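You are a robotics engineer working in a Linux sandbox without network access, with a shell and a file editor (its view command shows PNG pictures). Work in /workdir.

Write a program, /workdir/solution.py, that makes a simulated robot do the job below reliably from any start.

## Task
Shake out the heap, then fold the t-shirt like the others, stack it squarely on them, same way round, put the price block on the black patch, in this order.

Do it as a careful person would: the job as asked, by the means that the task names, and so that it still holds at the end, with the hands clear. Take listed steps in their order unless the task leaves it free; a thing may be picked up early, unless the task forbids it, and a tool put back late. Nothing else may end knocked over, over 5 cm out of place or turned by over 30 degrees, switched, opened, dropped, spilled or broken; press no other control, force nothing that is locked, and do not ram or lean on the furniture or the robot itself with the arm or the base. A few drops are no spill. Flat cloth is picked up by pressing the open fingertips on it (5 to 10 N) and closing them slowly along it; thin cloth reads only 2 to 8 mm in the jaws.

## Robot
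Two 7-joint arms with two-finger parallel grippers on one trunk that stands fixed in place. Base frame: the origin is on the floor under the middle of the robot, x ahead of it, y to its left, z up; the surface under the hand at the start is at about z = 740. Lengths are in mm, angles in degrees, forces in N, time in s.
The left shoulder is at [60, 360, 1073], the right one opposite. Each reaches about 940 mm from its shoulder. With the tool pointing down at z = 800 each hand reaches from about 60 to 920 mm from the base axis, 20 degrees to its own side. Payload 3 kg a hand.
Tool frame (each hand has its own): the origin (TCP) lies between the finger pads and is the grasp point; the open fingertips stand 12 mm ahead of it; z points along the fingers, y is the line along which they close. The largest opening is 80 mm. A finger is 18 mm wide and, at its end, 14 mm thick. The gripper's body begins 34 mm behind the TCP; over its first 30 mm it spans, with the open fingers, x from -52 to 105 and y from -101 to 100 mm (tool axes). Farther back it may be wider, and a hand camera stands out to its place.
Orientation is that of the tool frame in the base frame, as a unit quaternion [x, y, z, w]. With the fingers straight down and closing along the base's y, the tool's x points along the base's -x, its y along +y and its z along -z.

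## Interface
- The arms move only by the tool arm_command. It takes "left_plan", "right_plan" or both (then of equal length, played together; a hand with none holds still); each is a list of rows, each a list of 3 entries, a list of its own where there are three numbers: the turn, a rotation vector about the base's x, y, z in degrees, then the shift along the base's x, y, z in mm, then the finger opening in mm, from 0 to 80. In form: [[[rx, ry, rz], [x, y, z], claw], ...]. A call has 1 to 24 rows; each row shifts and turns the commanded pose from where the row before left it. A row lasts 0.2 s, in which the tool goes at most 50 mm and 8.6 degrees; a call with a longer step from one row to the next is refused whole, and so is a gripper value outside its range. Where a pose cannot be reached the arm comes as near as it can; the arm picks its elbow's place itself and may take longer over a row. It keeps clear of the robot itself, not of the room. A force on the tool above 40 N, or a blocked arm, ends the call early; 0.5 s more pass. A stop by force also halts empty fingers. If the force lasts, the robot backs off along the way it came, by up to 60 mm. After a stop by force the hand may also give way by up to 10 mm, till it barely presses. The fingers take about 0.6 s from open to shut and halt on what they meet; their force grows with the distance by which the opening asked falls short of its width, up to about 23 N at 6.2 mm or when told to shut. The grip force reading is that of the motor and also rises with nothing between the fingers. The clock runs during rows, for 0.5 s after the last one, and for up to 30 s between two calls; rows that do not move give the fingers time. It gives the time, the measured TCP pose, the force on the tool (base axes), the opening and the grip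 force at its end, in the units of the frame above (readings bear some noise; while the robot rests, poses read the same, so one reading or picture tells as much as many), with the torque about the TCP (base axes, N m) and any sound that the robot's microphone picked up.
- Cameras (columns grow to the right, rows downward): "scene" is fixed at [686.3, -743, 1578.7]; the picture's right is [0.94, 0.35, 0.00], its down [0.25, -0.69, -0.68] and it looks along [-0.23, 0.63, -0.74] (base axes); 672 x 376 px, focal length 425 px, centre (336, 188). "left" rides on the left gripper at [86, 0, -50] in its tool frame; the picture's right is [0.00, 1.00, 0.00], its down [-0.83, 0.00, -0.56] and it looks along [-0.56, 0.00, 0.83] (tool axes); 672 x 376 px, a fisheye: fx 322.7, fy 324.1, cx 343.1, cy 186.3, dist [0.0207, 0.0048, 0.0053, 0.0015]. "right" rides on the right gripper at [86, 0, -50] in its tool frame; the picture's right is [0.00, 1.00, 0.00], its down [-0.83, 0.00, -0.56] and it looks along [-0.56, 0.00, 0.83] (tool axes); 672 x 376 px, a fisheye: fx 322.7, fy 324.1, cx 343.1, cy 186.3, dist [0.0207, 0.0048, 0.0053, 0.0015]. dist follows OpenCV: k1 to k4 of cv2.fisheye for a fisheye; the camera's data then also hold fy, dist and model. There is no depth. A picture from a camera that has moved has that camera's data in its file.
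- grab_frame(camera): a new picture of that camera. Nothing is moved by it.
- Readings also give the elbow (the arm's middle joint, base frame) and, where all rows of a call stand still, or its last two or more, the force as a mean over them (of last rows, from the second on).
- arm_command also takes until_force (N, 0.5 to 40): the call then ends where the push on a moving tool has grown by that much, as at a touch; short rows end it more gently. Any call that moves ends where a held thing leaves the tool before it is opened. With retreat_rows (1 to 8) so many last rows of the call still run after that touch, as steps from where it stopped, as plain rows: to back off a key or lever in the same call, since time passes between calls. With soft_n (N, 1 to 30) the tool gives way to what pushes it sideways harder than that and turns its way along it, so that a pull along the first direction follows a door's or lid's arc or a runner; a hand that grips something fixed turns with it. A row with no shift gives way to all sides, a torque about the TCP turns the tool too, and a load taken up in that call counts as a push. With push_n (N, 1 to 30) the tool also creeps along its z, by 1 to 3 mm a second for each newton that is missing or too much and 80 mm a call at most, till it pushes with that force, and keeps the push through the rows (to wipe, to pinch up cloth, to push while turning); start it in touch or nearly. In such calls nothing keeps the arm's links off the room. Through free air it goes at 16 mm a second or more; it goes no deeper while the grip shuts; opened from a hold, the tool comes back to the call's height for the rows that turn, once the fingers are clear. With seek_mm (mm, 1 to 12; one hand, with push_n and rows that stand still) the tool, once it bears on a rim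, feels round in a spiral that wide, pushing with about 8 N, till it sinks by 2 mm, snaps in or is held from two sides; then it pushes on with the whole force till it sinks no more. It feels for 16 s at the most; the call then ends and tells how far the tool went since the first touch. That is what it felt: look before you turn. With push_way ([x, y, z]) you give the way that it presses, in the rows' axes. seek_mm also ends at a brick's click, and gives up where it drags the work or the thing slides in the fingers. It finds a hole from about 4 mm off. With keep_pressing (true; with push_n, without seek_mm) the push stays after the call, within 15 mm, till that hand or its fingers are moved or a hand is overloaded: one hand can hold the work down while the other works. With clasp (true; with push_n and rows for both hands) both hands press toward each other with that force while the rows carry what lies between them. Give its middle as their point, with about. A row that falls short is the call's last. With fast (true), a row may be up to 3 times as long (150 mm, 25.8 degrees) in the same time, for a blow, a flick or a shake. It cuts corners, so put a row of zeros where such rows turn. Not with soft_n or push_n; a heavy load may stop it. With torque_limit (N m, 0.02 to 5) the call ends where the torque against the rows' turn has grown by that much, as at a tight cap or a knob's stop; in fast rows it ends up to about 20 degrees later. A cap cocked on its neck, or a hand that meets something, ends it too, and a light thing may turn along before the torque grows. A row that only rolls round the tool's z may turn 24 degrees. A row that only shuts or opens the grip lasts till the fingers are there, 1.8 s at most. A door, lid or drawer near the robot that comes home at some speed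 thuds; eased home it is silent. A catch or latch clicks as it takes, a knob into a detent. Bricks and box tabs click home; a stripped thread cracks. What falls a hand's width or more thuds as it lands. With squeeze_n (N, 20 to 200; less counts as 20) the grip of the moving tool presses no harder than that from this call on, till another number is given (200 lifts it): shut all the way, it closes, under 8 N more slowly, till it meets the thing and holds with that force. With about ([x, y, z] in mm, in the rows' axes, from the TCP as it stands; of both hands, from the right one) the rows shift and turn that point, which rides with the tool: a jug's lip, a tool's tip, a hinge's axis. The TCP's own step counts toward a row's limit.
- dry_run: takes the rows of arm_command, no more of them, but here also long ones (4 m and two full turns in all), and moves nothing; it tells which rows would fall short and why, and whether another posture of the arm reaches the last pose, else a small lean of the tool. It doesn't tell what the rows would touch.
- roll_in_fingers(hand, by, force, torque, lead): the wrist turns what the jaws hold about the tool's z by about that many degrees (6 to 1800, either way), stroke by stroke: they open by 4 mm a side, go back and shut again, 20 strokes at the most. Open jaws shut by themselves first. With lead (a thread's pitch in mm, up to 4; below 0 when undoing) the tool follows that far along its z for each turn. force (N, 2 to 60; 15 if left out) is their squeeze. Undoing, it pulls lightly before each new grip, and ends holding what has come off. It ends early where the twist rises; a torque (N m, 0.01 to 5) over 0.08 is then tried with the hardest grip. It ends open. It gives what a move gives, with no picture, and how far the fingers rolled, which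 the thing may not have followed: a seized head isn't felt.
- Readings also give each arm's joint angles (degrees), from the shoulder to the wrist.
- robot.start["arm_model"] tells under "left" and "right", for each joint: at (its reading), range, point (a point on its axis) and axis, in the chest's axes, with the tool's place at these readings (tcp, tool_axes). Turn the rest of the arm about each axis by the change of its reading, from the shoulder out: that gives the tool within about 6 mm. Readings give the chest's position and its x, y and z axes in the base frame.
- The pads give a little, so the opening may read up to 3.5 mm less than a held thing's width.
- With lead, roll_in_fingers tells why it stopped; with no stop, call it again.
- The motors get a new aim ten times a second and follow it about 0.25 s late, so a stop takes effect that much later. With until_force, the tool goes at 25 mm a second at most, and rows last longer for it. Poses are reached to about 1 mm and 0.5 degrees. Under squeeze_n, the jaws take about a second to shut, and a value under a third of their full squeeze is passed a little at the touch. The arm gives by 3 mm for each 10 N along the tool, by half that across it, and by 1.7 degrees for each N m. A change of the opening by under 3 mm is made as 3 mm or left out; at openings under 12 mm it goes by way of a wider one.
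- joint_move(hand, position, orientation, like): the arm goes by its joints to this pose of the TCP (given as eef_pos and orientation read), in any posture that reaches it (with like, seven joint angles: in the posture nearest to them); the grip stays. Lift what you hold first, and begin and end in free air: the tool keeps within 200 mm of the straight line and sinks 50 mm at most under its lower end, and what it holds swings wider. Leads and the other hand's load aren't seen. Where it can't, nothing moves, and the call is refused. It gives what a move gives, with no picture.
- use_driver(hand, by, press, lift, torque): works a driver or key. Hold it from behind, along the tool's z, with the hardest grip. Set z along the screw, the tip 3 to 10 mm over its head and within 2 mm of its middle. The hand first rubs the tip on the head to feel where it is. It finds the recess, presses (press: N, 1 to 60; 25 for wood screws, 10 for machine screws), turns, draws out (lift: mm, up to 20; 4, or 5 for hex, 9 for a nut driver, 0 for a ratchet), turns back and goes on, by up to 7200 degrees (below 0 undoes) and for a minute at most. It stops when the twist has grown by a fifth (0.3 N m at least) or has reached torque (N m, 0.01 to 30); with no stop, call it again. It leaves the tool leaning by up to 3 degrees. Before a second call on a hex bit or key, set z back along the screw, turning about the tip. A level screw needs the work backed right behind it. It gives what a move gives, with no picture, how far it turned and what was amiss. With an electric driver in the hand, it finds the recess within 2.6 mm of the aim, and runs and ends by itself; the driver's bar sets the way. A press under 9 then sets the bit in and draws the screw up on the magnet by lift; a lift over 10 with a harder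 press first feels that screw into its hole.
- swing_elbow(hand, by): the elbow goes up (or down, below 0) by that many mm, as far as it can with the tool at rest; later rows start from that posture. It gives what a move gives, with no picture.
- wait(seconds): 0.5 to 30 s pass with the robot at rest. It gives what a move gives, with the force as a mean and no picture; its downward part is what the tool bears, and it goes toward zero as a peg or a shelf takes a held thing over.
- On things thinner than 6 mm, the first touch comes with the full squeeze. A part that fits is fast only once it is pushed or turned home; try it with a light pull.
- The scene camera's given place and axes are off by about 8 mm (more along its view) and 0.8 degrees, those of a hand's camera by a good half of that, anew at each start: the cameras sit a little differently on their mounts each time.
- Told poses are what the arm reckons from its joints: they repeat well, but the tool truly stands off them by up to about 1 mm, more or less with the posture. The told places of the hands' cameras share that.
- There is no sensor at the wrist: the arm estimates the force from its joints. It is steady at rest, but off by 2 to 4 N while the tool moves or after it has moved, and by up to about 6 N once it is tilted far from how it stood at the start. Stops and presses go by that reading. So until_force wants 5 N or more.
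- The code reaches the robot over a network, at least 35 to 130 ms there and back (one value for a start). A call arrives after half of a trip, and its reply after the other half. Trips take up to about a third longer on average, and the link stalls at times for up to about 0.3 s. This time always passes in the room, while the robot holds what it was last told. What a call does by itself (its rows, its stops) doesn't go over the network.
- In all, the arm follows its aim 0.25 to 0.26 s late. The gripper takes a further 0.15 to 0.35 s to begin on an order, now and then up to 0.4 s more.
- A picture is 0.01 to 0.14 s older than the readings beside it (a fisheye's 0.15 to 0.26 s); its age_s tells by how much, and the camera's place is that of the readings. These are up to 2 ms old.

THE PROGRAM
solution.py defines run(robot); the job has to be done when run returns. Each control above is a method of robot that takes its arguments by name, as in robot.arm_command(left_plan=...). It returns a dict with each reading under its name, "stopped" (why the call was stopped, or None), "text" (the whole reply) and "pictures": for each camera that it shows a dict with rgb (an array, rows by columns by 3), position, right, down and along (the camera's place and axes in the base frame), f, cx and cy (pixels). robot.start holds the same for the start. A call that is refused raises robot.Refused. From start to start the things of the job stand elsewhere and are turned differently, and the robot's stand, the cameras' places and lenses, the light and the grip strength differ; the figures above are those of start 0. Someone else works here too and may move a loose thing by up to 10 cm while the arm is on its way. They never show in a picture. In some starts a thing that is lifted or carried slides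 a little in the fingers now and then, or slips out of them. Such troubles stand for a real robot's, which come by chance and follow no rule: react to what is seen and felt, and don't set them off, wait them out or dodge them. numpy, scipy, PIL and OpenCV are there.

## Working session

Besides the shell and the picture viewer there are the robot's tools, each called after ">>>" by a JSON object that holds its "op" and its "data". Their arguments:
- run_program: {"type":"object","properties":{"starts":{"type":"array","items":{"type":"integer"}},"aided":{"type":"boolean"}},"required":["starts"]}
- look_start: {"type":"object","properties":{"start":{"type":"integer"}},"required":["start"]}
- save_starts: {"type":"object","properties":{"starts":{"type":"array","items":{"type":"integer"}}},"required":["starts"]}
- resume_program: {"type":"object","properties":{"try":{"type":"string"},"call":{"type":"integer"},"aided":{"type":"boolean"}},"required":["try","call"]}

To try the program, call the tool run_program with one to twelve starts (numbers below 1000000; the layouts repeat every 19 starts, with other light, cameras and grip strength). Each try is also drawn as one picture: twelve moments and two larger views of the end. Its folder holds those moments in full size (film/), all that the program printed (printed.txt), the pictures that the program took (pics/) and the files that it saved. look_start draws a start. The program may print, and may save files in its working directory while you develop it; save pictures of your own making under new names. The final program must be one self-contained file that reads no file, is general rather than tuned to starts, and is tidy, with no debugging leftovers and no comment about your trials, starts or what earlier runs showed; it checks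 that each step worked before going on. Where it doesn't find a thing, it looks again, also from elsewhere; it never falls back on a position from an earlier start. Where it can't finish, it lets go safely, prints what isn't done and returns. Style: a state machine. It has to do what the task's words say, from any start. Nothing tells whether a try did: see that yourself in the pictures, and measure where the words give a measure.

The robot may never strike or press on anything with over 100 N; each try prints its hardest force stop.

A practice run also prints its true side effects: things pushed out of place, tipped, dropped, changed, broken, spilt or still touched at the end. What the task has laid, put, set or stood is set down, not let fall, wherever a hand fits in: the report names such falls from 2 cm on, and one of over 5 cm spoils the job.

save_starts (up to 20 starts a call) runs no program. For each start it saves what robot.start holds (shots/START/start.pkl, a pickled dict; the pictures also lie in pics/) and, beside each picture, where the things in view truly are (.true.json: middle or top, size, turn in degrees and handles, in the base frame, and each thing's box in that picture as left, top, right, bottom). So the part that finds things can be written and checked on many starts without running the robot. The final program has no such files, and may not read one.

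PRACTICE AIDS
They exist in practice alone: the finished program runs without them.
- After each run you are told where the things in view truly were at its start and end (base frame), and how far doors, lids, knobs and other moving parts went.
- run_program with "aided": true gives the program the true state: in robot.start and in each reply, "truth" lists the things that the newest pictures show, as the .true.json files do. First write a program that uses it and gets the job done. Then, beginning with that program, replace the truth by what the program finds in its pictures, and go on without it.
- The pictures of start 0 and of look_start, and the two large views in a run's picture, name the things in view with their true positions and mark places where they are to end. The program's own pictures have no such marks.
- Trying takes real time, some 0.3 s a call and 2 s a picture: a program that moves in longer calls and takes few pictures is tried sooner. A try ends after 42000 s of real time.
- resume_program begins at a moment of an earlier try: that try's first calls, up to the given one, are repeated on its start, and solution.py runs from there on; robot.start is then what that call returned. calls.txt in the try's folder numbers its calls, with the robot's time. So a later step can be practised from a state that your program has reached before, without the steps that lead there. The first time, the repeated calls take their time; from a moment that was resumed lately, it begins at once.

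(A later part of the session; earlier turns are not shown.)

```bash
cd /workdir && sed -n 1,520p solution.py
```

```text
"""Shake out a t-shirt, fold it, stack it on the pile and put the price block on its patch.

The shirt is spread face down with its hem away from the robot, its sides are folded in and its
hem is brought up to the collar. Both hands then lift it by the fold and lay it, front up, on the
pile. Only one arm reaches the pile where it stands, so its board is slid between the arms for
that step and slid home again. Lengths are in mm, angles in degrees, all in the base frame.
"""
import math
from collections import Counter, namedtuple
from contextlib import suppress

import cv2
import numpy as np
from scipy import ndimage as ndi
from scipy.optimize import least_squares
from scipy.spatial.transform import Rotation

HANDS = LEFT, RIGHT = 'left', 'right'
OTHER = {LEFT: RIGHT, RIGHT: LEFT}
SIDE = {LEFT: 1, RIGHT: -1}
SHOULDER = {LEFT: np.array([60., 360., 1073.]), RIGHT: np.array([60., -360., 1073.])}
CAMERA_IN_TOOL = (86, 0, -50)
CAMERA_PITCH = 34

TABLE_Z = 740
BOARD_Z = 754
BLOCK_HEIGHT = 30
PILE_Z = 793
SHELF_Z, SHELF_DEPTH = 1300, 360    # a wrist stays below this, or this far from the wall

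# Rectangles are (back, front, half width) in the frame of their thing.
PATCH = (-35, 35, 50)
BOARD = (-45, 285, 110)             # in the frame of the patch
PILE_ON_BOARD = 165
BOARD_MIDDLE = 120
PRESS_ON_BOARD = -15
ROOM_BEHIND = 610                   # the table goes on at least this far from the patch
TRAIL = .09                         # the board's turn for each mm that it is dragged sideways by the patch
BLOCK = (-25, 25, 15)
FOLDED = (-100, 100, 90)
PRINT_ON_PILE, NECK_ON_PILE = (-50, 1), (87, 1)
OPEN_FINGERS = (-12, 12, 58)
GRIPPER = (-105, 52, 101)

# The spread shirt, from its middle: (toward the hem, to the side).
COLLAR_POINT = (-195, 50)
_HALF_SHIRT = np.array([(195, 0), (195, 142), (-37, 142), (-29, 178), (-95, 210), (-153, 128),
                        COLLAR_POINT, (-182, 28), (-179, 0)], float)
_NECK_LINE = _HALF_SHIRT[:4:-1]
SHIRT = np.vstack([_HALF_SHIRT, _HALF_SHIRT[::-1] * (1, -1)])


class Trouble(Exception):
    """A step could not be carried out."""


# ---------------------------------------------------------------- geometry

def vec(*values):
    return np.array(values, float)


def at(point, z):
    return vec(point[0], point[1], z)


def norm(v):
    return np.linalg.norm(v, axis=-1)


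def unit(v):
    return v / (norm(v) + 1e-9)


def way(angle):
    return np.stack([np.cos(np.radians(angle)), np.sin(np.radians(angle))], -1)


def heading(v):
    return math.degrees(math.atan2(v[1], v[0]))


def wrap(angle, period=360):
    return (angle + period / 2) % period - period / 2


class Frame:
    """A place and a heading on the table, or an array of them; coordinates are (ahead, left)."""

    def __init__(self, origin, angle):
        self.origin, self.angle = np.array(origin, float), angle
        self.ahead, self.left = way(angle), way(angle + 90)

    def __getitem__(self, index):
        return Frame(self.origin[index], self.angle[index])

    def point(self, ahead, left=0):
        return self.origin + np.multiply(ahead, self.ahead) + np.multiply(left, self.left)

    def points(self, local):
        return self.point(local[..., :1], local[..., 1:])

    def local(self, points):
        d = points - self.origin
        return np.stack([(d * self.ahead).sum(-1), (d * self.left).sum(-1)], -1)

    def moved(self, ahead=0, left=0, turn=0):
        return Frame(self.point(ahead, left), self.angle + turn)

    def corners(self, rect):
        return [self.point(a, side * rect[2]) for a in rect[:2] for side in (1, -1)]

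    def distance(self, rect, points):
        """How far points lie outside a rectangle of this frame; below 0 inside it."""
        p = self.local(points)
        a = np.abs(p[..., 0] - (rect[0] + rect[1]) / 2) - (rect[1] - rect[0]) / 2
        b = np.abs(p[..., 1]) - rect[2]
        return np.hypot(a.clip(0), b.clip(0)) + np.maximum(a, b).clip(None, 0)


def bounding_frame(points, near_angle):
    """The smallest rectangle round points: its frame, its length and its width."""
    centre, _, angle = cv2.minAreaRect(points.astype('f4'))
    frame = Frame(centre, near_angle + wrap(angle - near_angle, 90))
    return (frame, *np.ptp(frame.local(points), axis=0))


def long_axis(points):
    return heading(np.linalg.eigh(np.cov(points.T))[1][:, 1])


def span(hand, point):
    """Level distance from a hand's shoulder."""
    return norm(point[..., :2] - SHOULDER[hand][:2])


def bearing(hand, point):
    return heading(point[:2] - SHOULDER[hand][:2])


def nearer_hand(point):
    return min(HANDS, key=lambda hand: span(hand, point))


def jaw_yaw(direction, near):
    """The yaw nearest to near at which the jaws close along a direction."""
    return near + wrap(heading(direction) - 90 - near, 180)


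# ---------------------------------------------------------------- vision

class Picture:
    """A hand camera's picture as lightness, greenness and yellowness against the table top."""

    def __init__(self, data, mount_error=np.zeros(6)):
        self.data = data
        self.remount(mount_error)
        red, green, blue = cv2.split(np.log(cv2.GaussianBlur(data['rgb'].astype('f4'), (0, 0), .8) + 4))
        tones = np.dstack([green, green - red, green - blue])
        middle = tones[60:260, 120:550].reshape(-1, 3)
        self.tones = (tones - np.median(middle[middle[:, 1] < .12], axis=0)).astype('f4')
        self.clear = np.zeros(green.shape, 'f4')
        self.clear[3:270, 25:-25] = self.clear[270:-3, 250:440] = 1     # free of the open fingers

    def remount(self, error):
        """Allow for a camera that sits off its told place by a shift and a turn, in its own axes."""
        axes = np.array([self.data[axis] for axis in ('right', 'down', 'along')], float)
        self.position = self.data['position'] + error[:3] @ axes
        self.axes = Rotation.from_rotvec(error[3:], degrees=True).as_matrix().T @ axes
        return self

    def project(self, points):
        data = self.data
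        x, y, z = ((points - self.position) @ axis for axis in self.axes)
        radius = np.hypot(x, y) + 1e-9
        angle = np.arctan2(radius, z)
        scale = angle * np.polyval([*data['dist'][::-1], 1], angle ** 2) / radius
        column = np.where(angle < 1.1, data['cx'] + data['f'] * scale * x, -9)
        return column.astype('f4'), (data['cy'] + data['fy'] * scale * y).astype('f4')


class TopView:
    """What a picture shows of the level plane at height z, as a map."""

    def __init__(self, picture, centre, z, half=360, step=2):
        self.picture, self.centre, self.step = picture, np.array(centre[:2], float), step
        self.size = int(2 * half / step)
        offsets = (self.size / 2 - np.arange(self.size)) * step
        self.xy = self.centre + np.dstack(np.meshgrid(offsets, offsets, indexing='ij'))
        columns, rows = picture.project(np.dstack([self.xy, np.full(self.xy.shape[:2], z)]))
        self.seen = cv2.remap(picture.clear, columns, rows, cv2.INTER_LINEAR) > .99
        self.light, self.green, self.yellow = cv2.split(cv2.remap(picture.tones, columns, rows, cv2.INTER_LINEAR))

    def pixels(self, points):
        return (self.size / 2 - (points - self.centre) / self.step)[..., ::-1]

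    def draw(self, outline):
        image = np.zeros((self.size, self.size), 'u1')
        cv2.fillPoly(image, [np.round(self.pixels(outline) * 16).astype('i4')], 1, shift=4)
        return image > 0

    def sample(self, mask, points):
        index = np.round(self.pixels(points)).astype(int).clip(0, self.size - 1)
        return mask[index[..., 1], index[..., 0]]

    def share(self, mask, frame, ahead, left):
        """The share of a rectangle, given by two ranges in a frame, that the mask covers."""
        return self.sample(mask, frame.points(np.dstack(np.meshgrid(np.arange(*ahead, 4.), np.arange(*left, 4.))))).mean()

    def blobs(self, mask, least_area):
        labels, count = ndi.label(mask)
        areas = np.bincount(labels.ravel()) * self.step ** 2
        return [labels == i for i in range(1, count + 1) if areas[i] >= least_area]


class Cloth:
    """The outline of the largest green shirt in a part of a top view, and its white print."""

    def __init__(self, view, within=True):
        self.view = view
        green = ndi.binary_opening((view.green > .25) & view.seen & within, np.ones((2, 2)))
        if green.sum() * view.step ** 2 < 4000:
            raise Trouble('no shirt in view')
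        labels, _ = ndi.label(ndi.binary_dilation(green, iterations=8 // view.step))
        green &= labels == np.argmax(np.bincount(labels[green]))
        near = ndi.distance_transform_edt(~green) * view.step < 50
        hull = ndi.binary_fill_holes(ndi.distance_transform_edt(near) * view.step > 49)
        ring = near & ~ndi.binary_dilation(hull, iterations=12 // view.step) & view.seen
        pale = (view.yellow < min(0, np.median(view.yellow[ring])) - .04) | (view.light > np.median(view.light[ring]) + .25)
        pale &= view.light > np.median(view.light[green]) + .5
        self.print = ndi.binary_opening(hull & ~green & pale, iterations=2)
        self.mask = ndi.binary_fill_holes(ndi.binary_closing(green | self.print, iterations=2))
        self.points = view.xy[self.mask]
        self.centre = self.points.mean(0)
        self.area, self.print_area = (mask.sum() * view.step ** 2 for mask in (self.mask, self.print))
        self.whole = view.seen[ndi.binary_dilation(self.mask, iterations=3)].all()

    def share(self, frame, ahead, left):
        return self.view.share(self.mask, frame, ahead, left)

    def still_shows(self, picture, point):
        """Whether a newer picture shows the same outline round a point."""
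        view = TopView(picture, point, TABLE_Z + 8, 40)
        now, before = view.green[view.seen] > .25, self.view.sample(self.mask, view.xy[view.seen])
        return (now & before).sum() >= .35 * (now | before).sum()

    def prints_alike(self, earlier):
        """Whether the print lies just where it lay in an earlier picture."""
        before = earlier.view.sample(earlier.print, self.view.xy)
        return (self.print & before).sum() > .7 * (self.print | before).sum()

    def sides(self, frame, ahead):
        """How far the cloth goes to the left and to the right at some way ahead in a frame."""
        along, left = frame.local(self.points).T
        off = np.abs(along - ahead)
        row = left[off < off.min() + 8]
        return row.max(), row.min()

    def inward(self, point):
        return unit(self.points[norm(self.points - point) < 40].mean(0) - point)

    def tip(self, direction):
        return self.points[np.argmax(self.points @ direction)]

    def corners(self, widest=.4):
        """Corners of the outline, each with the share of a disc round it that is cloth."""
        radius = 30 // self.view.step
        disc = (np.hypot(*np.mgrid[-radius:radius + 1, -radius:radius + 1]) <= radius).astype('f4')
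        filled = cv2.filter2D(self.mask.astype('f4'), -1, disc / disc.sum())
        filled[~self.mask | ndi.binary_erosion(self.mask)] = 1
        found = []
        while filled.min() < widest:
            point = self.view.xy[np.unravel_index(np.argmin(filled), filled.shape)]
            found.append((point, float(filled.min())))
            filled[norm(self.view.xy - point) < 35] = 1
        return found

    def edges(self, shortest, longest, widest=.4):
        """Pairs of corners, each as a frame in its middle that heads out of the cloth, and its width."""
        corners = [point for point, _ in self.corners(widest)]
        return [(Frame((p + q) / 2, heading(q - p) - 90), norm(q - p))
                for p in corners for q in corners if shortest < norm(q - p) < longest]

    def cuff_corners(self):
        return [frame.point(0, side * width / 2) for frame, width in self.edges(58, 95) for side in (1, -1)
                if self.share(frame, (-30, -8), (8 - width / 2, width / 2 - 8)) > .95
                and self.share(frame, (10, 25), (-width / 2, width / 2)) < .05]

    def cuffs(self, ahead):
        """A free cuff's corner, or else the corner farthest ahead, and the one a sleeve span from it."""
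        corners = np.array([point for point, _ in self.corners()] or [self.centre])
        free = sorted(self.cuff_corners(), key=lambda corner: -corner @ ahead) + [corners[np.argmax(corners @ ahead)]]
        pairs = [(cuff, corners[np.argmax(norm(corners - cuff))]) for cuff in free]
        return next((pair for pair in pairs if 340 < math.dist(*pair) < 460), None)

    def hem(self):
        """The hem's frame and width, if it lies free with both its corners."""
        def fit(edge):
            frame, half = edge[0], edge[1] / 2
            outside = (((12, 40), (-half, half)), ((-120, 0), (half + 14, half + 40)), ((-120, 0), (-half - 40, -half - 14)))
            return self.share(frame, (-150, -10), (10 - half, half - 10)) * np.prod([1 - self.share(frame, *o) for o in outside])
        best = max(self.edges(250, 315) + self.edges(250, 315, .46), key=fit, default=None)
        return best if best and fit(best) > .75 else None

    def fit_shirt(self):
        """The frame in which the outline of a spread shirt fits best, and how well (0 to 1)."""
        def overlap(pose):
            drawn = self.view.draw(Frame(pose[:2], pose[2]).points(SHIRT))
            return (drawn & self.mask).sum() / (drawn | self.mask).sum()
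        pose = max((vec(*self.centre, angle) for angle in range(-180, 180, 10)), key=overlap)
        steps = np.vstack([np.zeros(3), np.diag([1, 1, .4]), -np.diag([1, 1, .4])])
        for size in (8, 4, 2, 1):
            while True:
                better = max(pose + size * steps, key=overlap)
                if np.array_equal(better, pose):
                    break
                pose = better
        return Frame(pose[:2], pose[2]), overlap(pose)

    def fit_collar(self, frame):
        """The frame of a shirt, shifted to where the two points of its collar lie now."""
        offsets = []
        for side in (1, -1):
            around = frame.local(self.points) - np.multiply(COLLAR_POINT, (1, side))
            around = around[norm(around) < norm(around).min() + 32]
            offsets.append(around[np.argsort(around @ (1, -.25 * side))[:4]].mean(0))
        return frame.moved(*np.mean(offsets, 0))

    def neck(self, frame):
        """The middle of the neck opening of a folded shirt, whose frame heads away from it."""
        ahead, left = frame.local(self.points).T
        stations = np.arange(-100, 101, 2)
        outline = np.array([ahead[np.abs(left - station) < 1.6].min(initial=ahead.min() + 50) for station in stations])

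        def fit(middle):
            near = np.abs(stations - middle) <= 66
            across = stations[near] - middle
            rest = outline[near] - np.interp(np.abs(across), _NECK_LINE[:, 1], _NECK_LINE[:, 0] - _NECK_LINE[0, 0])
            line = np.polyfit(across, rest, 1)
            return np.abs(rest - np.polyval(line, across)).mean(), line[1], middle
        return frame.point(*min(fit(middle) for middle in range(-34, 35))[1:])

    def fit_strip(self, frame):
        """The frame of a shirt with its sleeves folded in, from a rough one, and its width at the chest."""
        for _ in range(2):
            collar = frame.local(self.points)[:, 0].min()
            stations = np.arange(-140, 0, 15.)
            frame = frame.moved(collar - SHIRT[:, 0].min())
            left, right = np.array([self.sides(frame, ahead) for ahead in stations]).T
            slope, offset = np.polyfit(stations, (left + right) / 2, 1)
            frame = frame.moved(0, offset, math.degrees(math.atan(slope)))
        return frame, np.median(left - right)


def mount_errors(cloth, pictures):
    """The errors of the hand cameras' mounts with which all pictures of flat cloth agree on its outline."""
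    contour = max(cv2.findContours(cloth.mask.astype('u1'), cv2.RETR_EXTERNAL, cv2.CHAIN_APPROX_NONE)[0], key=len)[::4, 0]
    outline = cloth.view.xy[contour[:, 1], contour[:, 0]]
    along = np.roll(outline, 2, 0) - np.roll(outline, -2, 0)
    probes = outline[:, None] + (along[:, ::-1] * (1, -1) / (norm(along)[:, None] + 1e-9))[:, None] * np.arange(-28, 29)[:, None]
    probes = np.dstack([probes, np.full(probes.shape[:2], TABLE_Z + 4)])

    def depths(errors):
        """For each picture and each probe across the outline, how much of the probe lies on cloth."""
        found = []
        for hand, error in zip(HANDS, errors.reshape(2, 6)):
            for picture in pictures[hand]:
                where = picture.remount(error).project(probes)[::-1]
                green, clear = (ndi.map_coordinates(image, where, order=1) for image in (picture.tones[..., 1], picture.clear))
                green = (5 * green - .75).clip(0, 1)
                crosses = (np.abs(green[:, 2] - green[:, -3]) > .9) & (clear.min(1) > .99)
                found.append(np.ma.array(green.sum(1), mask=~crosses))
        return np.ma.array(found)
    unusable = depths(np.zeros(12)).mask

    def misfit(errors):
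        depth = np.ma.array(depths(errors).data, mask=unusable)
        depth -= depth.mean(0)
        return np.r_[(depth - depth.mean(1, keepdims=True)).compressed(), errors * np.tile([.4, .4, .4, 3, 3, 3], 2)]
    fit = least_squares(lambda errors: misfit(errors - 10), np.full(12, 10.), loss='soft_l1', diff_step=.01, ftol=1e-4)
    if np.percentile(np.abs(fit.fun), 80) > 2.5 or (~unusable).sum(1).min() < 20:
        raise Trouble('the pictures of the shirt do not agree')
    return dict(zip(HANDS, fit.x.reshape(2, 6) - 10))


def find_board(picture, near, half=360):
    """The frame of the black patch, heading toward the pile, or None."""
    view = TopView(picture, near, BOARD_Z, half)
    dark = ndi.binary_opening(view.seen & (view.light < -.45) & (np.abs(view.green) < .22) & (view.yellow < 0), iterations=2)
    for blob in view.blobs(dark, 3600):
        frame, length, width = bounding_frame(view.xy[blob], 0)
        if length > width:
            frame, length, width = frame.moved(turn=90), width, length
        area = cv2.contourArea(cv2.convexHull(view.xy[blob].astype('f4')))
        if abs(length - 70) > 14 or abs(width - 100) > 14 or area < .87 * length * width:
            continue
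        for frame in (frame, frame.moved(turn=180)):
            if view.share(view.green > .25, frame, (100, 230), (-80, 80)) > .3:
                return Frame(frame.origin, wrap(frame.angle))
    return None


def writing_on(view, blob):
    """The points of the red price on a white blob; none if there is too little or too much red."""
    red = view.xy[ndi.binary_erosion(blob) & (view.green < np.percentile(view.green[blob], 75) - .11)]
    return red if 60 < len(red) * view.step ** 2 < 800 else red[:0]


def find_block(picture, near, half=360, priced=True):
    """The frame of the price block, a small white thing on bare wood, with red writing if priced; or None."""
    view = TopView(picture, near, TABLE_Z + BLOCK_HEIGHT, half, step=1.5)
    wood = cv2.resize(ndi.median_filter(view.yellow[::8, ::8], 11), view.yellow.shape)
    white = ndi.binary_opening(view.seen & (view.yellow < wood - .045), iterations=3)
    for blob in view.blobs(ndi.binary_fill_holes(white), 1100):
        if blob.sum() * view.step ** 2 > 3600:
            continue
        ring = ndi.binary_dilation(blob, iterations=7) & ~ndi.binary_dilation(blob, iterations=2)
        writing = writing_on(view, blob)
        if (not view.seen[ring].all() or np.percentile(np.abs(view.green[ring] - np.median(view.green[ring])), 65) > .04
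                or np.percentile(view.light[blob], 80) < np.median(view.light[ring]) + .08 or (priced and not len(writing))):
            continue
        marks = writing if priced else view.xy[blob]
        frame, length, width = bounding_frame(view.xy[blob], long_axis(marks))
        if 42 < length < 75 and 24 < width < 62:
            top_only = length < 54 and width < 34
            return frame if top_only else Frame(marks.mean(0), frame.angle)
    return None


def find_block_on_board(picture, board, priced):
    """The frame of the price block where it stands on the free end of the board, or None."""
    view = TopView(picture, board.origin, BOARD_Z + BLOCK_HEIGHT, 150, step=1.5)
    bright = view.seen & (board.distance((-42, 50, 100), view.xy) < 0) & (view.light > -.35) & (view.green < .1)
    if not bright.any():
        return None
    white = bright & (view.yellow < np.percentile(view.yellow[bright], 70) - .15)
    for blob in view.blobs(ndi.binary_opening(ndi.binary_fill_holes(ndi.binary_closing(white, iterations=2)), iterations=5), 1000):
        frame, length, width = bounding_frame(view.xy[blob], long_axis(view.xy[blob]))
        if 42 < length < 70 and 24 < width < 50 and (len(writing_on(view, blob)) or not priced):
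            return frame
    return None


def price_shows(picture, middle, *half_sides):
    """Whether the red price shows on a rectangle in space."""
    points = middle + np.dstack(np.mgrid[-1:1:25j, -1:1:25j]) @ half_sides
    green = ndi.map_coordinates(picture.tones[..., 1], picture.project(points)[::-1], order=1)
    return (green < np.percentile(green, 75) - .11).mean() > .035


def find_table(pictures, inside):
    """The edges of the table top round some points on it, as (outward normal, offset).

    Where no edge shows, the top is taken to end just beyond these points."""
    centre = inside.mean(0)
    views = [TopView(picture, centre, TABLE_Z, 800, 4) for picture in pictures]
    seen = [(ndi.binary_erosion(view.seen, iterations=3) & (view.xy[..., 0] > 195)).astype('f4') for view in views]
    slopes = []
    for view in views:
        tones = cv2.GaussianBlur(np.dstack([view.light, 2 * (view.yellow - view.green)]), (0, 0), 1)
        slopes.append(np.dstack([np.gradient(tones, axis=0), np.gradient(tones, axis=1)]))
    offsets = np.arange(-760, 760, 4.)
    grid = np.dstack(np.meshgrid(offsets, np.arange(-420, 420, 12.), indexing='ij'))

    def sides(angle):
        """The clearest edge on each of four sides. An edge shows in every picture that sees its place."""
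        found = []
        for frame in (Frame(centre, angle), Frame(centre, angle + 90)):
            where, normal = cv2.split(views[0].pixels(frame.points(grid)).astype('f4')), frame.ahead
            steps = []
            for slope, valid in zip(slopes, seen):
                slope = cv2.remap(slope, *where, cv2.INTER_LINEAR)
                step = norm(cv2.blur(slope[..., :2] * normal[0] + slope[..., 2:] * normal[1], (5, 1)))
                steps.append(np.where(cv2.remap(valid, *where, cv2.INTER_NEAREST) > 0, ndi.maximum_filter1d(step, 7, axis=0), np.inf))
            strength = ndi.gaussian_filter1d((np.nan_to_num(np.min(steps, 0), posinf=0) - .015).clip(0, .05).mean(1), 1.5)
            for side in (1, -1):
                known = (side * frame.local(inside)[:, 0]).max()
                beyond = np.where(side * offsets > known, strength, 0)
                offset = side * offsets[np.argmax(beyond)] if beyond.max() > .027 else known + 30
                found.append((beyond.max(), side * normal, offset + side * centre @ normal))
        return found

    def clearness(angle):
        return sum(sorted(side[0] for side in sides(angle))[-2:])
    angle = max(np.arange(0, 90, 3.), key=clearness)
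    angle = max(angle + np.arange(-2, 3), key=clearness)
    return [(normal, offset) for _, normal, offset in sides(angle)]


# ---------------------------------------------------------------- planning

BOWS = (0, 40, 70, 100, 140)    # how far ahead the board may go to pass the other things


def grid_of_frames(xs, ys, angles):
    x, y, angle = (values.ravel() for values in np.meshgrid(xs, ys, angles))
    return Frame(np.c_[x, y], angle.astype(float))


def least(margins):
    return np.min(np.broadcast_arrays(*margins), axis=0)


def gap(a, rect_a, b, rect_b):
    """The clearance between two rectangles."""
    return least([a.distance(rect_a, p) for p in (b.origin, *b.corners(rect_b))]
                 + [b.distance(rect_b, p) for p in a.corners(rect_a)])


def between(start, end):
    """Poses of the board on the straight way from one to another."""
    share = np.linspace(0, 1, 9)
    first, last = start.point(BOARD_MIDDLE), end.point(BOARD_MIDDLE)
    return Frame(first + share[:, None] * (last - first), start.angle + share * wrap(end.angle - start.angle)).moved(-BOARD_MIDDLE)


def pushable(board):
    """Whether the right hand reaches the middle of both long sides of the board."""
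    return all(span(RIGHT, board.point(BOARD_MIDDLE + 50, side * 120)) < 740 for side in (1, -1))
```

```bash
cd /workdir && sed -n 520,1000p solution.py
```

```text
class Layout:
    """Where things stand, and where there is room and reach for each step. Margins are in mm."""

    def __init__(self, edges, home, block):
        self.edges, self.home, self.block = edges, home, block
        self.block_home = Frame(block.origin, home.angle)
        self.wall = max(edges, key=lambda edge: edge[0] @ home.ahead)

    def from_wall(self, point):
        return self.wall[1] - point[:2] @ self.wall[0]

    def headroom(self, wrist):
        return max(SHELF_Z - wrist[2], self.from_wall(wrist) - SHELF_DEPTH)

    def in_the_open(self, frame, half_width):
        """The frame, drawn back so far that hands on either side of it can rise past the shelf."""
        room = min(self.from_wall(frame.point(0, side * half_width)) for side in (1, -1)) - SHELF_DEPTH - 15
        return Frame(frame.origin + min(room, 0) * self.wall[0], frame.angle)

    def on_table(self, points):
        return least([offset - points @ normal for normal, offset in self.edges] + [points[..., 0] - 250])

    def folding_margin(self, shirts):
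        outline = [shirts.point(*p) for p in SHIRT if abs(p[1]) > 40]
        margins = [self.on_table(p) - 10 for p in outline]
        margins += [norm(p - self.block.origin) - 90 for p in outline + [shirts.point(80, -142)]]
        margins += [self.home.distance(BOARD, p) - 50 for p in outline]
        for hand in HANDS:
            side = SIDE[hand]
            margins += [830 - span(hand, shirts.point(190, 135 * side)), 805 - span(hand, shirts.point(185, 75 * side)),
                        span(hand, shirts.point(-150, 82 * side)) - 380]
        return least(margins)

    def sliding_margin(self, boards, packet=None):
        press = boards.point(PRESS_ON_BOARD)
        margins = [self.on_table(press) - 20, self.on_table(boards.point(PILE_ON_BOARD)) - 130,
                   span(RIGHT, press) - 250, 820 - span(RIGHT, press), gap(boards, BOARD, self.block, BLOCK) - 15]
        return least(margins + [gap(boards, BOARD, packet, FOLDED) - 15] if packet else margins)

    def stacking_margin(self, boards, packet):
        piles = boards.moved(PILE_ON_BOARD)
        margins = [self.sliding_margin(boards, packet)]
        for hand in HANDS:
            margins += [905 - span(hand, piles.point(110, 78 * SIDE[hand])), span(hand, piles.point(-85, 78 * SIDE[hand])) - 440]
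        return least(margins)

    def stands(self, start):
        """Places in reach of both hands to which the board can be slid, with the cost of each."""
        xs, ys = np.arange(350, 760, 10), np.arange(-500, 200, 10)
        if pushable(start):
            boards = grid_of_frames(xs, ys, start.angle + np.arange(0, 25, 6))
            boards = boards[boards.angle - start.angle <= np.maximum(.1 * start.local(boards.origin)[:, 1], 1)]
        else:
            boards = grid_of_frames(xs, ys, start.angle)
            boards = Frame(boards.origin, start.angle - TRAIL * start.local(boards.origin)[:, 1])
        margin = self.stacking_margin(boards, None)
        boards = boards[margin >= min(0, margin.max() - 20)]
        return boards, .03 * norm(boards.origin - start.origin) + .15 * np.abs(boards.angle - start.angle)

    def block_is_in_the_way(self, start, packet):
        """Whether the block has been moved, and leaves the board no good place."""
        moved = norm(self.block.origin - self.block_home.origin) > 30
        return moved and self.stacking_margin(self.stands(start)[0], packet).max() < 5

    def work_frame(self):
        """Where to spread the shirt: the frame heads from its middle toward its hem."""
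        shirts = grid_of_frames(np.arange(450, 760, 10), np.arange(-300, 400, 10), np.arange(-30, 31, 5))
        score = np.minimum(self.folding_margin(shirts), 30) - .2 * np.abs(shirts.angle)
        boards, cost = self.stands(self.home)

        def total(i):
            return score[i] + (np.minimum(self.stacking_margin(boards, shirts[i].moved(-95, -15)), 20) - cost).max() / 2
        return shirts[max(np.argsort(-score)[:400], key=total)]

    def route(self, start, goal, packet):
        """The board's next stop on its way to a goal, bowed ahead to pass the other things, and the way's merit."""
        if abs(self.home.left @ (goal.origin - start.origin)) < 45:
            return goal, 15
        pushed, routes = pushable(start) and pushable(goal), []
        onward = way((start.angle + goal.angle) / 2) @ (goal.point(BOARD_MIDDLE) - start.point(BOARD_MIDDLE))
        for out in (*BOWS, max(onward, 20)) if pushed else BOWS:
            for back in [out - onward] if pushed else BOWS:     # a board that is pushed goes square to its side
                first, last = (Frame(frame.origin + bow * self.home.ahead, frame.angle) for frame, bow in ((start, out), (goal, back)))
                poses, travel = between(first, last), last.point(BOARD_MIDDLE) - first.point(BOARD_MIDDLE)
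                merit = min(self.sliding_margin(poses, packet).min(), 15) - .03 * (out + back) - 6 * bool(out) + .6 * min(back, 0)
                routes.append((first if out else poses[4 if norm(travel) > 250 and not pushed else -1], merit))
        return max(routes, key=lambda route: route[1])

    def toward_stand(self, start, packet):
        """The board's next stop on its way to the best place for stacking this folded shirt."""
        boards, cost = self.stands(start)
        score = np.minimum(self.stacking_margin(boards, packet), 30) - cost
        routes = {i: self.route(start, boards[i], packet) for i in np.argsort(-score)[:20]}
        return routes[max(routes, key=lambda i: score[i] + routes[i][1])][0]


# ---------------------------------------------------------------- moving the arms

# The fingers point down and close across yaw; their tips lean by the level vector lean (degrees).
# What is left out stays as it is.
Pose = namedtuple('Pose', 'position yaw lean opening', defaults=(None,) * 4)
UPRIGHT = vec(0, 0)
SPLAY = {LEFT: 12, RIGHT: 7}    # hands that work side by side lean away from each other


def rotation_of(yaw, lean):
    return (Rotation.from_rotvec([lean[1], -lean[0], 0], degrees=True)
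            * Rotation.from_euler('z', yaw, degrees=True) * Rotation.from_quat([0, 1, 0, 0]))


def wrist_of(position, lean):
    return position - 207 * rotation_of(0, lean).apply([0, 0, 1])


def stretch(hand, position, lean):
    """The distance from shoulder to wrist that a pose of the tool asks for."""
    axis = rotation_of(0, lean).apply([0, 0, 1])
    wrist = wrist_of(position, lean) - SHOULDER[hand]
    along = wrist @ axis
    return math.hypot(along, norm(wrist - along * axis) - 88)


def reaching(hand, position, lean):
    """The lean, turned outward or inward no more than the arm's reach asks for."""
    change = way(bearing(hand, position)) * (1 if span(hand, position) > 500 else -1)
    leans = (lean + degrees * change for degrees in range(50))
    return next((each for each in leans if 240 < stretch(hand, position, each) < 705), lean)


def lifted(pose, by):
    return pose._replace(position=pose.position + (0, 0, by))


def upright_on(frame, ahead, left, z):
    """A pose of the right hand with level fingertips across a frame, leaning only to keep its wrist bent and in reach."""
    point = frame.point(ahead, left)
    tilts = np.arange(np.clip((span(RIGHT, point) - 560) / 14, -15, 0), 25)
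    tilt = next((t for t in tilts if stretch(RIGHT, at(point, z), t * frame.ahead) < 700), 25)
    return Pose(at(point, z + abs(tilt) / 9), frame.angle, tilt * frame.ahead, 80)


def abreast(frame, half, z, tilt):
    """Poses of both hands to either side of a frame, tilted ahead no further than keeps the right wrist bent."""
    tilt = np.clip((span(RIGHT, frame.point(0, -half)) - 370) / 10, 0, tilt)
    return {hand: Pose(at(frame.point(0, side * half), z), frame.angle - 90 * side, frame.ahead * tilt - SPLAY[hand] * side * frame.left)
            for hand, side in SIDE.items()}


def looking(hand, target, height, layout, turn=0):
    """A pose from which the hand's camera looks down on a place, as steeply as it can."""
    yaw = bearing(hand, target) + turn
    for slant in range(4, 60, 2):
        lean = way(yaw) * (slant + 3 - CAMERA_PITCH)
        camera = at(target - way(yaw) * height * math.tan(math.radians(slant)), TABLE_Z + height)
        position = camera - rotation_of(yaw, lean).apply(CAMERA_IN_TOOL)
        if stretch(hand, position, lean) < 690 and (layout is None or layout.headroom(wrist_of(position, lean)) > 0):
            break
    return Pose(position, yaw, lean, 80)


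class Arms:
    """Gathers straight moves of one hand or both into rows, and runs them."""

    def __init__(self, robot):
        self.robot = robot
        self.aim = {hand: Pose(yaw=0, opening=80) for hand in HANDS}
        self.mount_errors = {hand: np.zeros(6) for hand in HANDS}
        self.take(robot.start)

    def take(self, reading):
        """Carry on from where the hands are."""
        self.reading, self.steps = reading, []
        for hand in HANDS:
            rotation = Rotation.from_quat(reading[hand + '_orientation'])
            axis = rotation.apply([0, 0, 1])
            lean = unit(axis[:2]) * math.degrees(math.atan2(norm(axis[:2]), -axis[2]))
            turn = (rotation_of(self.aim[hand].yaw, lean).inv() * rotation).as_rotvec(degrees=True)[2]
            self.aim[hand] = Pose(vec(*reading[hand + '_eef_pos']), self.aim[hand].yaw - turn, lean, self.aim[hand].opening)
        self.reached = dict(self.aim)

    def forget(self):
        """Drop the moves gathered so far."""
        self.aim, self.steps = dict(self.reached), []

    def position(self, hand):
        return self.aim[hand].position

    def width(self, hand):
        return self.reading[hand + '_width']

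    def to(self, goals, pace=45):
        """Add a move to goals (hand: Pose), at no more than pace mm a row, and slowly down to the table."""
        starts, ends, count = dict(self.aim), {}, 1
        for hand, goal in goals.items():
            end = Pose(*(old if new is None else new for old, new in zip(starts[hand], goal)))
            end = ends[hand] = end._replace(lean=reaching(hand, end.position, end.lean))
            turn = math.hypot(end.yaw - starts[hand].yaw, norm(end.lean - starts[hand].lean))
            travel = end.position - starts[hand].position
            sinking = -travel[2] / 12 if end.position[2] < PILE_Z + 12 else 0
            count = max(count, math.ceil(max(norm(travel) / pace, turn / 7.5, sinking)))
        for share in np.arange(1, count + 1) / count:
            step = {}
            for hand, end in ends.items():
                before = self.aim[hand]
                now = self.aim[hand] = Pose(*(a + share * (b - a) for a, b in zip(starts[hand][:3], end)), end.opening)
                turn = rotation_of(now.yaw, now.lean) * rotation_of(before.yaw, before.lean).inv()
                step[hand] = [turn.as_rotvec(degrees=True).tolist(), (now.position - before.position).tolist(), float(now.opening)]
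            self.steps.append((step, dict(self.aim)))
        return self

    def shift(self, hands, offset, pace=45):
        return self.to({hand: Pose(self.position(hand) + offset) for hand in hands}, pace)

    def rise(self, hands, z):
        low = {hand: Pose(at(self.position(hand), z)) for hand in hands if self.position(hand)[2] < z}
        return self.to(low) if low else self

    def grip(self, hands, opening):
        return self.to({hand: Pose(opening=opening) for hand in hands})

    def go(self, **options):
        """Run the gathered moves, and check that the hands got there."""
        steps, goal = self.steps, dict(self.aim)
        for first in range(0, len(steps), 24):
            part = steps[first:first + 24]
            plans = {hand + '_plan': [step.get(hand, [[0, 0, 0], [0, 0, 0], float(aim[hand].opening)]) for step, aim in part]
                     for hand in HANDS if any(hand in step for step, _ in part)}
            verdict = self.robot.dry_run(**plans)['text']
            in_step = len(plans) == 2 and 'the other arm' in verdict      # a dry run takes the other arm to stand still
            if 'fall short' in verdict and not in_step:
                self.forget()
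                raise Trouble('a move is out of reach')
            reading = self.robot.arm_command(**plans, **options)
            self.aim = dict(part[-1][1])
            self.take(reading)
            if self.reading['stopped']:
                if 'until_force' in options:
                    return
                raise Trouble(self.reading['stopped'])
        if any(norm(self.position(hand) - goal[hand].position) > 25 for hand in HANDS):
            raise Trouble('a hand did not get to its place')

    def straighten(self):
        """Undo the twist of an arm whose elbow has drifted aside or whose wrist has turned over."""
        for hand, side in SIDE.items():
            joints, aim = self.reading[hand + '_joint angles'], self.aim[hand]
            if abs(joints[2]) > 22 or abs(joints[4]) > 90:
                facing = bearing(hand, wrist_of(aim.position, aim.lean))
                plain = [-side * facing, 15, 0, joints[3], 0, abs(joints[5]), side * (aim.yaw - facing)]
                with suppress(self.robot.Refused):
                    self.take(self.robot.joint_move(hand=hand, position=self.reading[hand + '_eef_pos'],
                                                    orientation=self.reading[hand + '_orientation'], like=plain))

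    def picture(self, hand):
        return Picture(self.robot.grab_frame(camera=hand)['pictures'][hand], self.mount_errors[hand])


# ---------------------------------------------------------------- the job

STEPS = ('shake out the heap', 'fold the t-shirt', 'stack it on the pile', 'put the price block on the patch')
MOST_VISITS, MOST_TROUBLES = 60, 10     # for any one state
# The path of a fold, as (share of the way, share of the height).
ARC = ((.12, .48), (.3, .84), (.5, 1), (.7, .85), (.88, .5), (1, 0))
# How far the shirt hangs from two corners, and how far ahead of its middle these are laid.
BY_THE_CUFFS, BY_THE_HEM = (300, -125), (370, 182)
SLEEVE_FOLD = 91        # a sleeve is turned over a line this far from the shirt's middle,
SLEEVE_SHIFT = 15       # and set down this much nearer to the collar
HEM_TARGET = (182, 28)  # where a corner of the hem is set down
LAY_END = 24            # the fingers hold the folded shirt this far inside its fold,
SHOULDER_DROP = 172     # and its shoulders hang this far below them
ROLL_TILTS = (-36, 18)  # tilting the fingers from one to the other rolls the block toward the robot


class Job:
    """A state machine: each state looks, acts, and returns the state that comes next."""

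    def __init__(self, robot):
        self.arms = Arms(robot)
        self.layout = None      # the table, the board's home and the block
        self.board = None       # where the board stands now
        self.work = None        # where the shirt is spread
        self.picture = None     # the last look
        self.cloth = None       # the shirt as last seen
        self.shirt = None       # its middle, heading away from the collar
        self.grabs = {}         # for each hand, the corner that it takes next
        self.hanging = None     # how far the shirt hangs from these corners
        self.side = 1           # the side of the shirt that is turned in next
        self.misses = []        # corners that were reached for and not lifted
        self.pile = None
        self.bare_pile = None   # the pile as it looked without the shirt
        self.block_fell = False
        self.calibrated = False
        self.foldings = self.tucks = self.slides = 0
        self.done = 0           # how many of the STEPS are done
        self.given_up = False
        self.visits, self.troubles = Counter(), Counter()
        self.after_trouble = {self.calibrate: self.check_spread, self.draw_out: self.check_spread, self.shake_out: self.check_spread,
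                              self.fold_corner: self.check_sides, self.fold_sleeve: self.check_sides, self.fold_half: self.check_sides,
                              self.stack: self.find_packet}

    def run(self, state):
        while state:
            self.visits[state] += 1
            if self.visits[state] <= MOST_VISITS and self.troubles[state] < MOST_TROUBLES:
                state = self.attempt(state)
            elif self.layout and not self.given_up:
                self.given_up, state = True, self.return_board
            else:
                break
        self.attempt(self.park)
        if self.layout and not self.board_is_home(40):
            print('Not done: slide the board back to its place')
        print('\n'.join('Not done: ' + step for step in STEPS[self.done:]) or 'Done')

    def attempt(self, state):
        try:
            return state()
        except (Trouble, ValueError, self.arms.robot.Refused) as trouble:   # ValueError: an outline that can't be measured
            print(f'{state.__name__}: {trouble}')
            self.troubles[state] += 1
            self.let_go()
            return self.after_trouble.get(state, state)

    def let_go(self):
        """Bring down what the hands hold, open them and lift them clear."""
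        arms = self.arms
        holding = [hand for hand in HANDS if arms.reading[hand + '_gripper_force'] > 8]

        def carry_back():
            middle = np.mean([arms.position(hand) for hand in holding], axis=0)
            if middle[2] > 880:
                arms.shift(holding, at(self.work.origin, min(middle[2], 1050)) - middle)
                arms.to({hand: Pose(at(arms.position(hand), 850), lean=UPRIGHT) for hand in holding}).go()

        def set_down():
            arms.to({hand: Pose(at(arms.position(hand), 762)) for hand in holding}, 4).go(until_force=8)
        steps = [carry_back, set_down, lambda: arms.grip(holding, 70).go()] if holding else []
        steps += [lambda: arms.rise(HANDS, 880).go(), lambda: arms.to({LEFT: self.resting(LEFT)}).go(),
                  lambda: arms.to({RIGHT: self.resting(RIGHT)}).go(), arms.straighten]
        for step in steps:
            arms.forget()
            with suppress(Trouble, arms.robot.Refused):
                step()
        arms.forget()

    def slack(self):
        """By how much the checks of the fold are eased, once it has been tried several times."""
        return np.clip(3 * (self.foldings - 2), 0, 10)

    # -------- looking

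    def resting(self, hand):
        """A pose out of the way of the other hand."""
        angle = SIDE[hand] * np.clip(5 + SIDE[hand] * self.work.origin[1] / 9, 0, 35) if self.work else 0
        return Pose(at(SHOULDER[hand][:2] + way(angle) * 550, 940), angle, UPRIGHT, 80)

    def bring(self, hand, pose):
        """Gather the moves that take a hand to a pose in free air, and the other one out of its way."""
        return self.arms.rise(HANDS, 880).to({hand: pose, OTHER[hand]: self.resting(OTHER[hand])})

    def look(self, target, height, hand=None, turn=0):
        hand = hand or nearer_hand(target)
        self.bring(hand, looking(hand, target, height, self.layout, turn)).go()
        self.arms.straighten()
        self.picture = self.arms.picture(hand)
        return self.picture

    def cloth_in(self, picture, near, z=TABLE_Z + 4):
        """The shirt in a picture, as against the pile."""
        view, camera = TopView(picture, near, z), picture.position
        at_pile_height = camera[:2] + (view.xy - camera[:2]) * (camera[2] - PILE_Z + 12) / (camera[2] - z)
        return Cloth(view, self.board.moved(PILE_ON_BOARD).distance(FOLDED, at_pile_height) > 25)

    def see_cloth(self, height, z=TABLE_Z + 4):
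        """Look at the shirt; if it is missing or cut off, look again from elsewhere."""
        near, places = self.shirt.origin, [self.work.point(*offset) for offset in ((0, 0), (0, 250), (0, -250), (200, 0))]
        for attempt in range(5):
            try:
                self.cloth = self.cloth_in(self.look(near, min(height + 50 * attempt, 580)), near, z)
            except Trouble:
                near = places[attempt % 4]
                continue
            near = self.cloth.centre
            if self.cloth.whole or attempt > 2:
                return self.cloth
        raise Trouble('the shirt is not to be seen')

    def search(self, find, near, height, what):
        """Look for a thing at a place, then round it; once found, look straight at it."""
        for offset in ((0, 0), (120, 0), (0, 150), (0, -100), (200, 250)):
            place = near + offset
            found = find(self.look(place, height + (100 if any(offset) else 0), RIGHT), place)
            if found and (any(offset) or norm(found.origin - place) > 60):
                found = find(self.look(found.origin, height, RIGHT), found.origin)
            if found:
                return found
        raise Trouble(f'the {what} is not to be seen')

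    def see_board(self):
        """Find the board, and note where the block stands if it shows as well."""
        self.board = self.search(find_board, self.board.point(40), 380, 'board')
        if self.layout:
            self.layout.block = find_block(self.picture, self.layout.block.origin, 150) or self.layout.block
        return self.board

    def see_block(self):
        self.layout.block = self.search(self.block_in, self.layout.block.origin, 280, 'price block')
        return self.layout.block

    def block_in(self, picture, near):
        priced = not self.block_fell
        return find_block_on_board(picture, self.board, priced) or find_block(picture, near, priced=priced)

    def see_packet(self):
        """The length of the folded shirt and the place of its neck, or None if it is not folded neatly."""
        cloth, slack = self.see_cloth(350, TABLE_Z + 16), self.slack() + (4 if self.done == 2 else 0)
        self.shirt, length, width = bounding_frame(cloth.points, self.shirt.angle)
        neck = self.cloth_in(self.picture, self.shirt.origin).neck(self.shirt)
        in_size = abs(length - 200) < 23 + slack and abs(width - 178) < 22 + slack
        square = cloth.area > (length - 16 - slack) * (width - 16) and abs(self.shirt.local(neck)[1]) < 13 + slack
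        return (length, neck) if in_size and square else None

    def see_shoulders(self, hands):
        """How far to the left the shoulders of the folded shirt are, as it hangs by its fold from this frame."""
        shoulders = []
        for hand, side in SIDE.items():
            view = TopView(self.arms.picture(hand), hands.origin, self.arms.position(hand)[2] - SHOULDER_DROP, 160, step=1)
            green = ndi.binary_opening(view.seen & (view.green > .25) & (hands.distance((-80, 80, 130), view.xy) < 0))
            if not green.any():
                raise Trouble('the shirt does not hang from the hands')
            points = hands.local(view.xy[green])
            shoulders.append(points[np.argmax(points @ (.5, side)), 1])
        return np.mean(shoulders)

    def see_pile(self, z):
        centre = self.board.point(PILE_ON_BOARD)
        view = TopView(self.look(centre, 380, RIGHT), centre, z, 220)
        return Cloth(view, self.board.distance(BOARD, view.xy) < 45)

    # -------- handling cloth

    def pinch(self, goals, z=752):
        """Press open fingertips on the cloth and shut them. goals are poses with level positions."""
        arms, low = self.arms, {}
        for hand, goal in goals.items():
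            lean = reaching(hand, at(goal.position, z), goal.lean)
            drop = abs(lean @ way(goal.yaw + 90)) * (goal.opening / 2 + 6) + abs(lean @ way(goal.yaw)) * 6
            low[hand] = Pose(at(goal.position, z + math.radians(drop)), goal.yaw, lean, goal.opening)
        arms.to({hand: lifted(pose, 110) for hand, pose in low.items()}).go()
        if not self.cloth.still_shows(arms.picture(hand), goal.position):
            raise Trouble('the shirt has moved')
        for above, pace in ((55, 45), (18, 12), (0, 5)):
            arms.to({hand: lifted(pose, above) for hand, pose in low.items()}, pace)
        arms.grip(goals, 0).go()
        self.check_hold(goals)

    def check_hold(self, hands):
        if any(self.arms.width(hand) < .8 for hand in hands):
            raise Trouble('the cloth is not in the fingers')

    def corner_pose(self, corner, near_yaw):
        """The pose for pinching a corner of the cloth."""
        inward = self.cloth.inward(corner)
        return Pose(corner + 10 * inward, jaw_yaw(inward, near_yaw), 3 * inward, 36)

    def pinch_edge(self, hand, point, inward):
        """Pinch the cloth with one hand, the jaws closing along inward."""
        goal = Pose(point, jaw_yaw(inward, bearing(hand, point) - 20 * SIDE[hand]), 3 * inward, 36)
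        self.bring(hand, goal._replace(position=at(point, 900)))
        self.pinch({hand: goal})

    def far_ends(self, least_apart):
        """For each hand, a point just inside its end of the far edge of the folded shirt."""
        ahead, left = self.shirt.local(self.cloth.points).T
        end, points = left[ahead > ahead.max() - 50], {}
        for hand, side in SIDE.items():
            across = (end.max() + end.min() + side * max(np.ptp(end) - 28, least_apart)) / 2
            edge = ahead[np.abs(left - across) < 12].max(initial=ahead.max() - 40)
            points[hand] = self.shirt.point(edge - 12, across)
```

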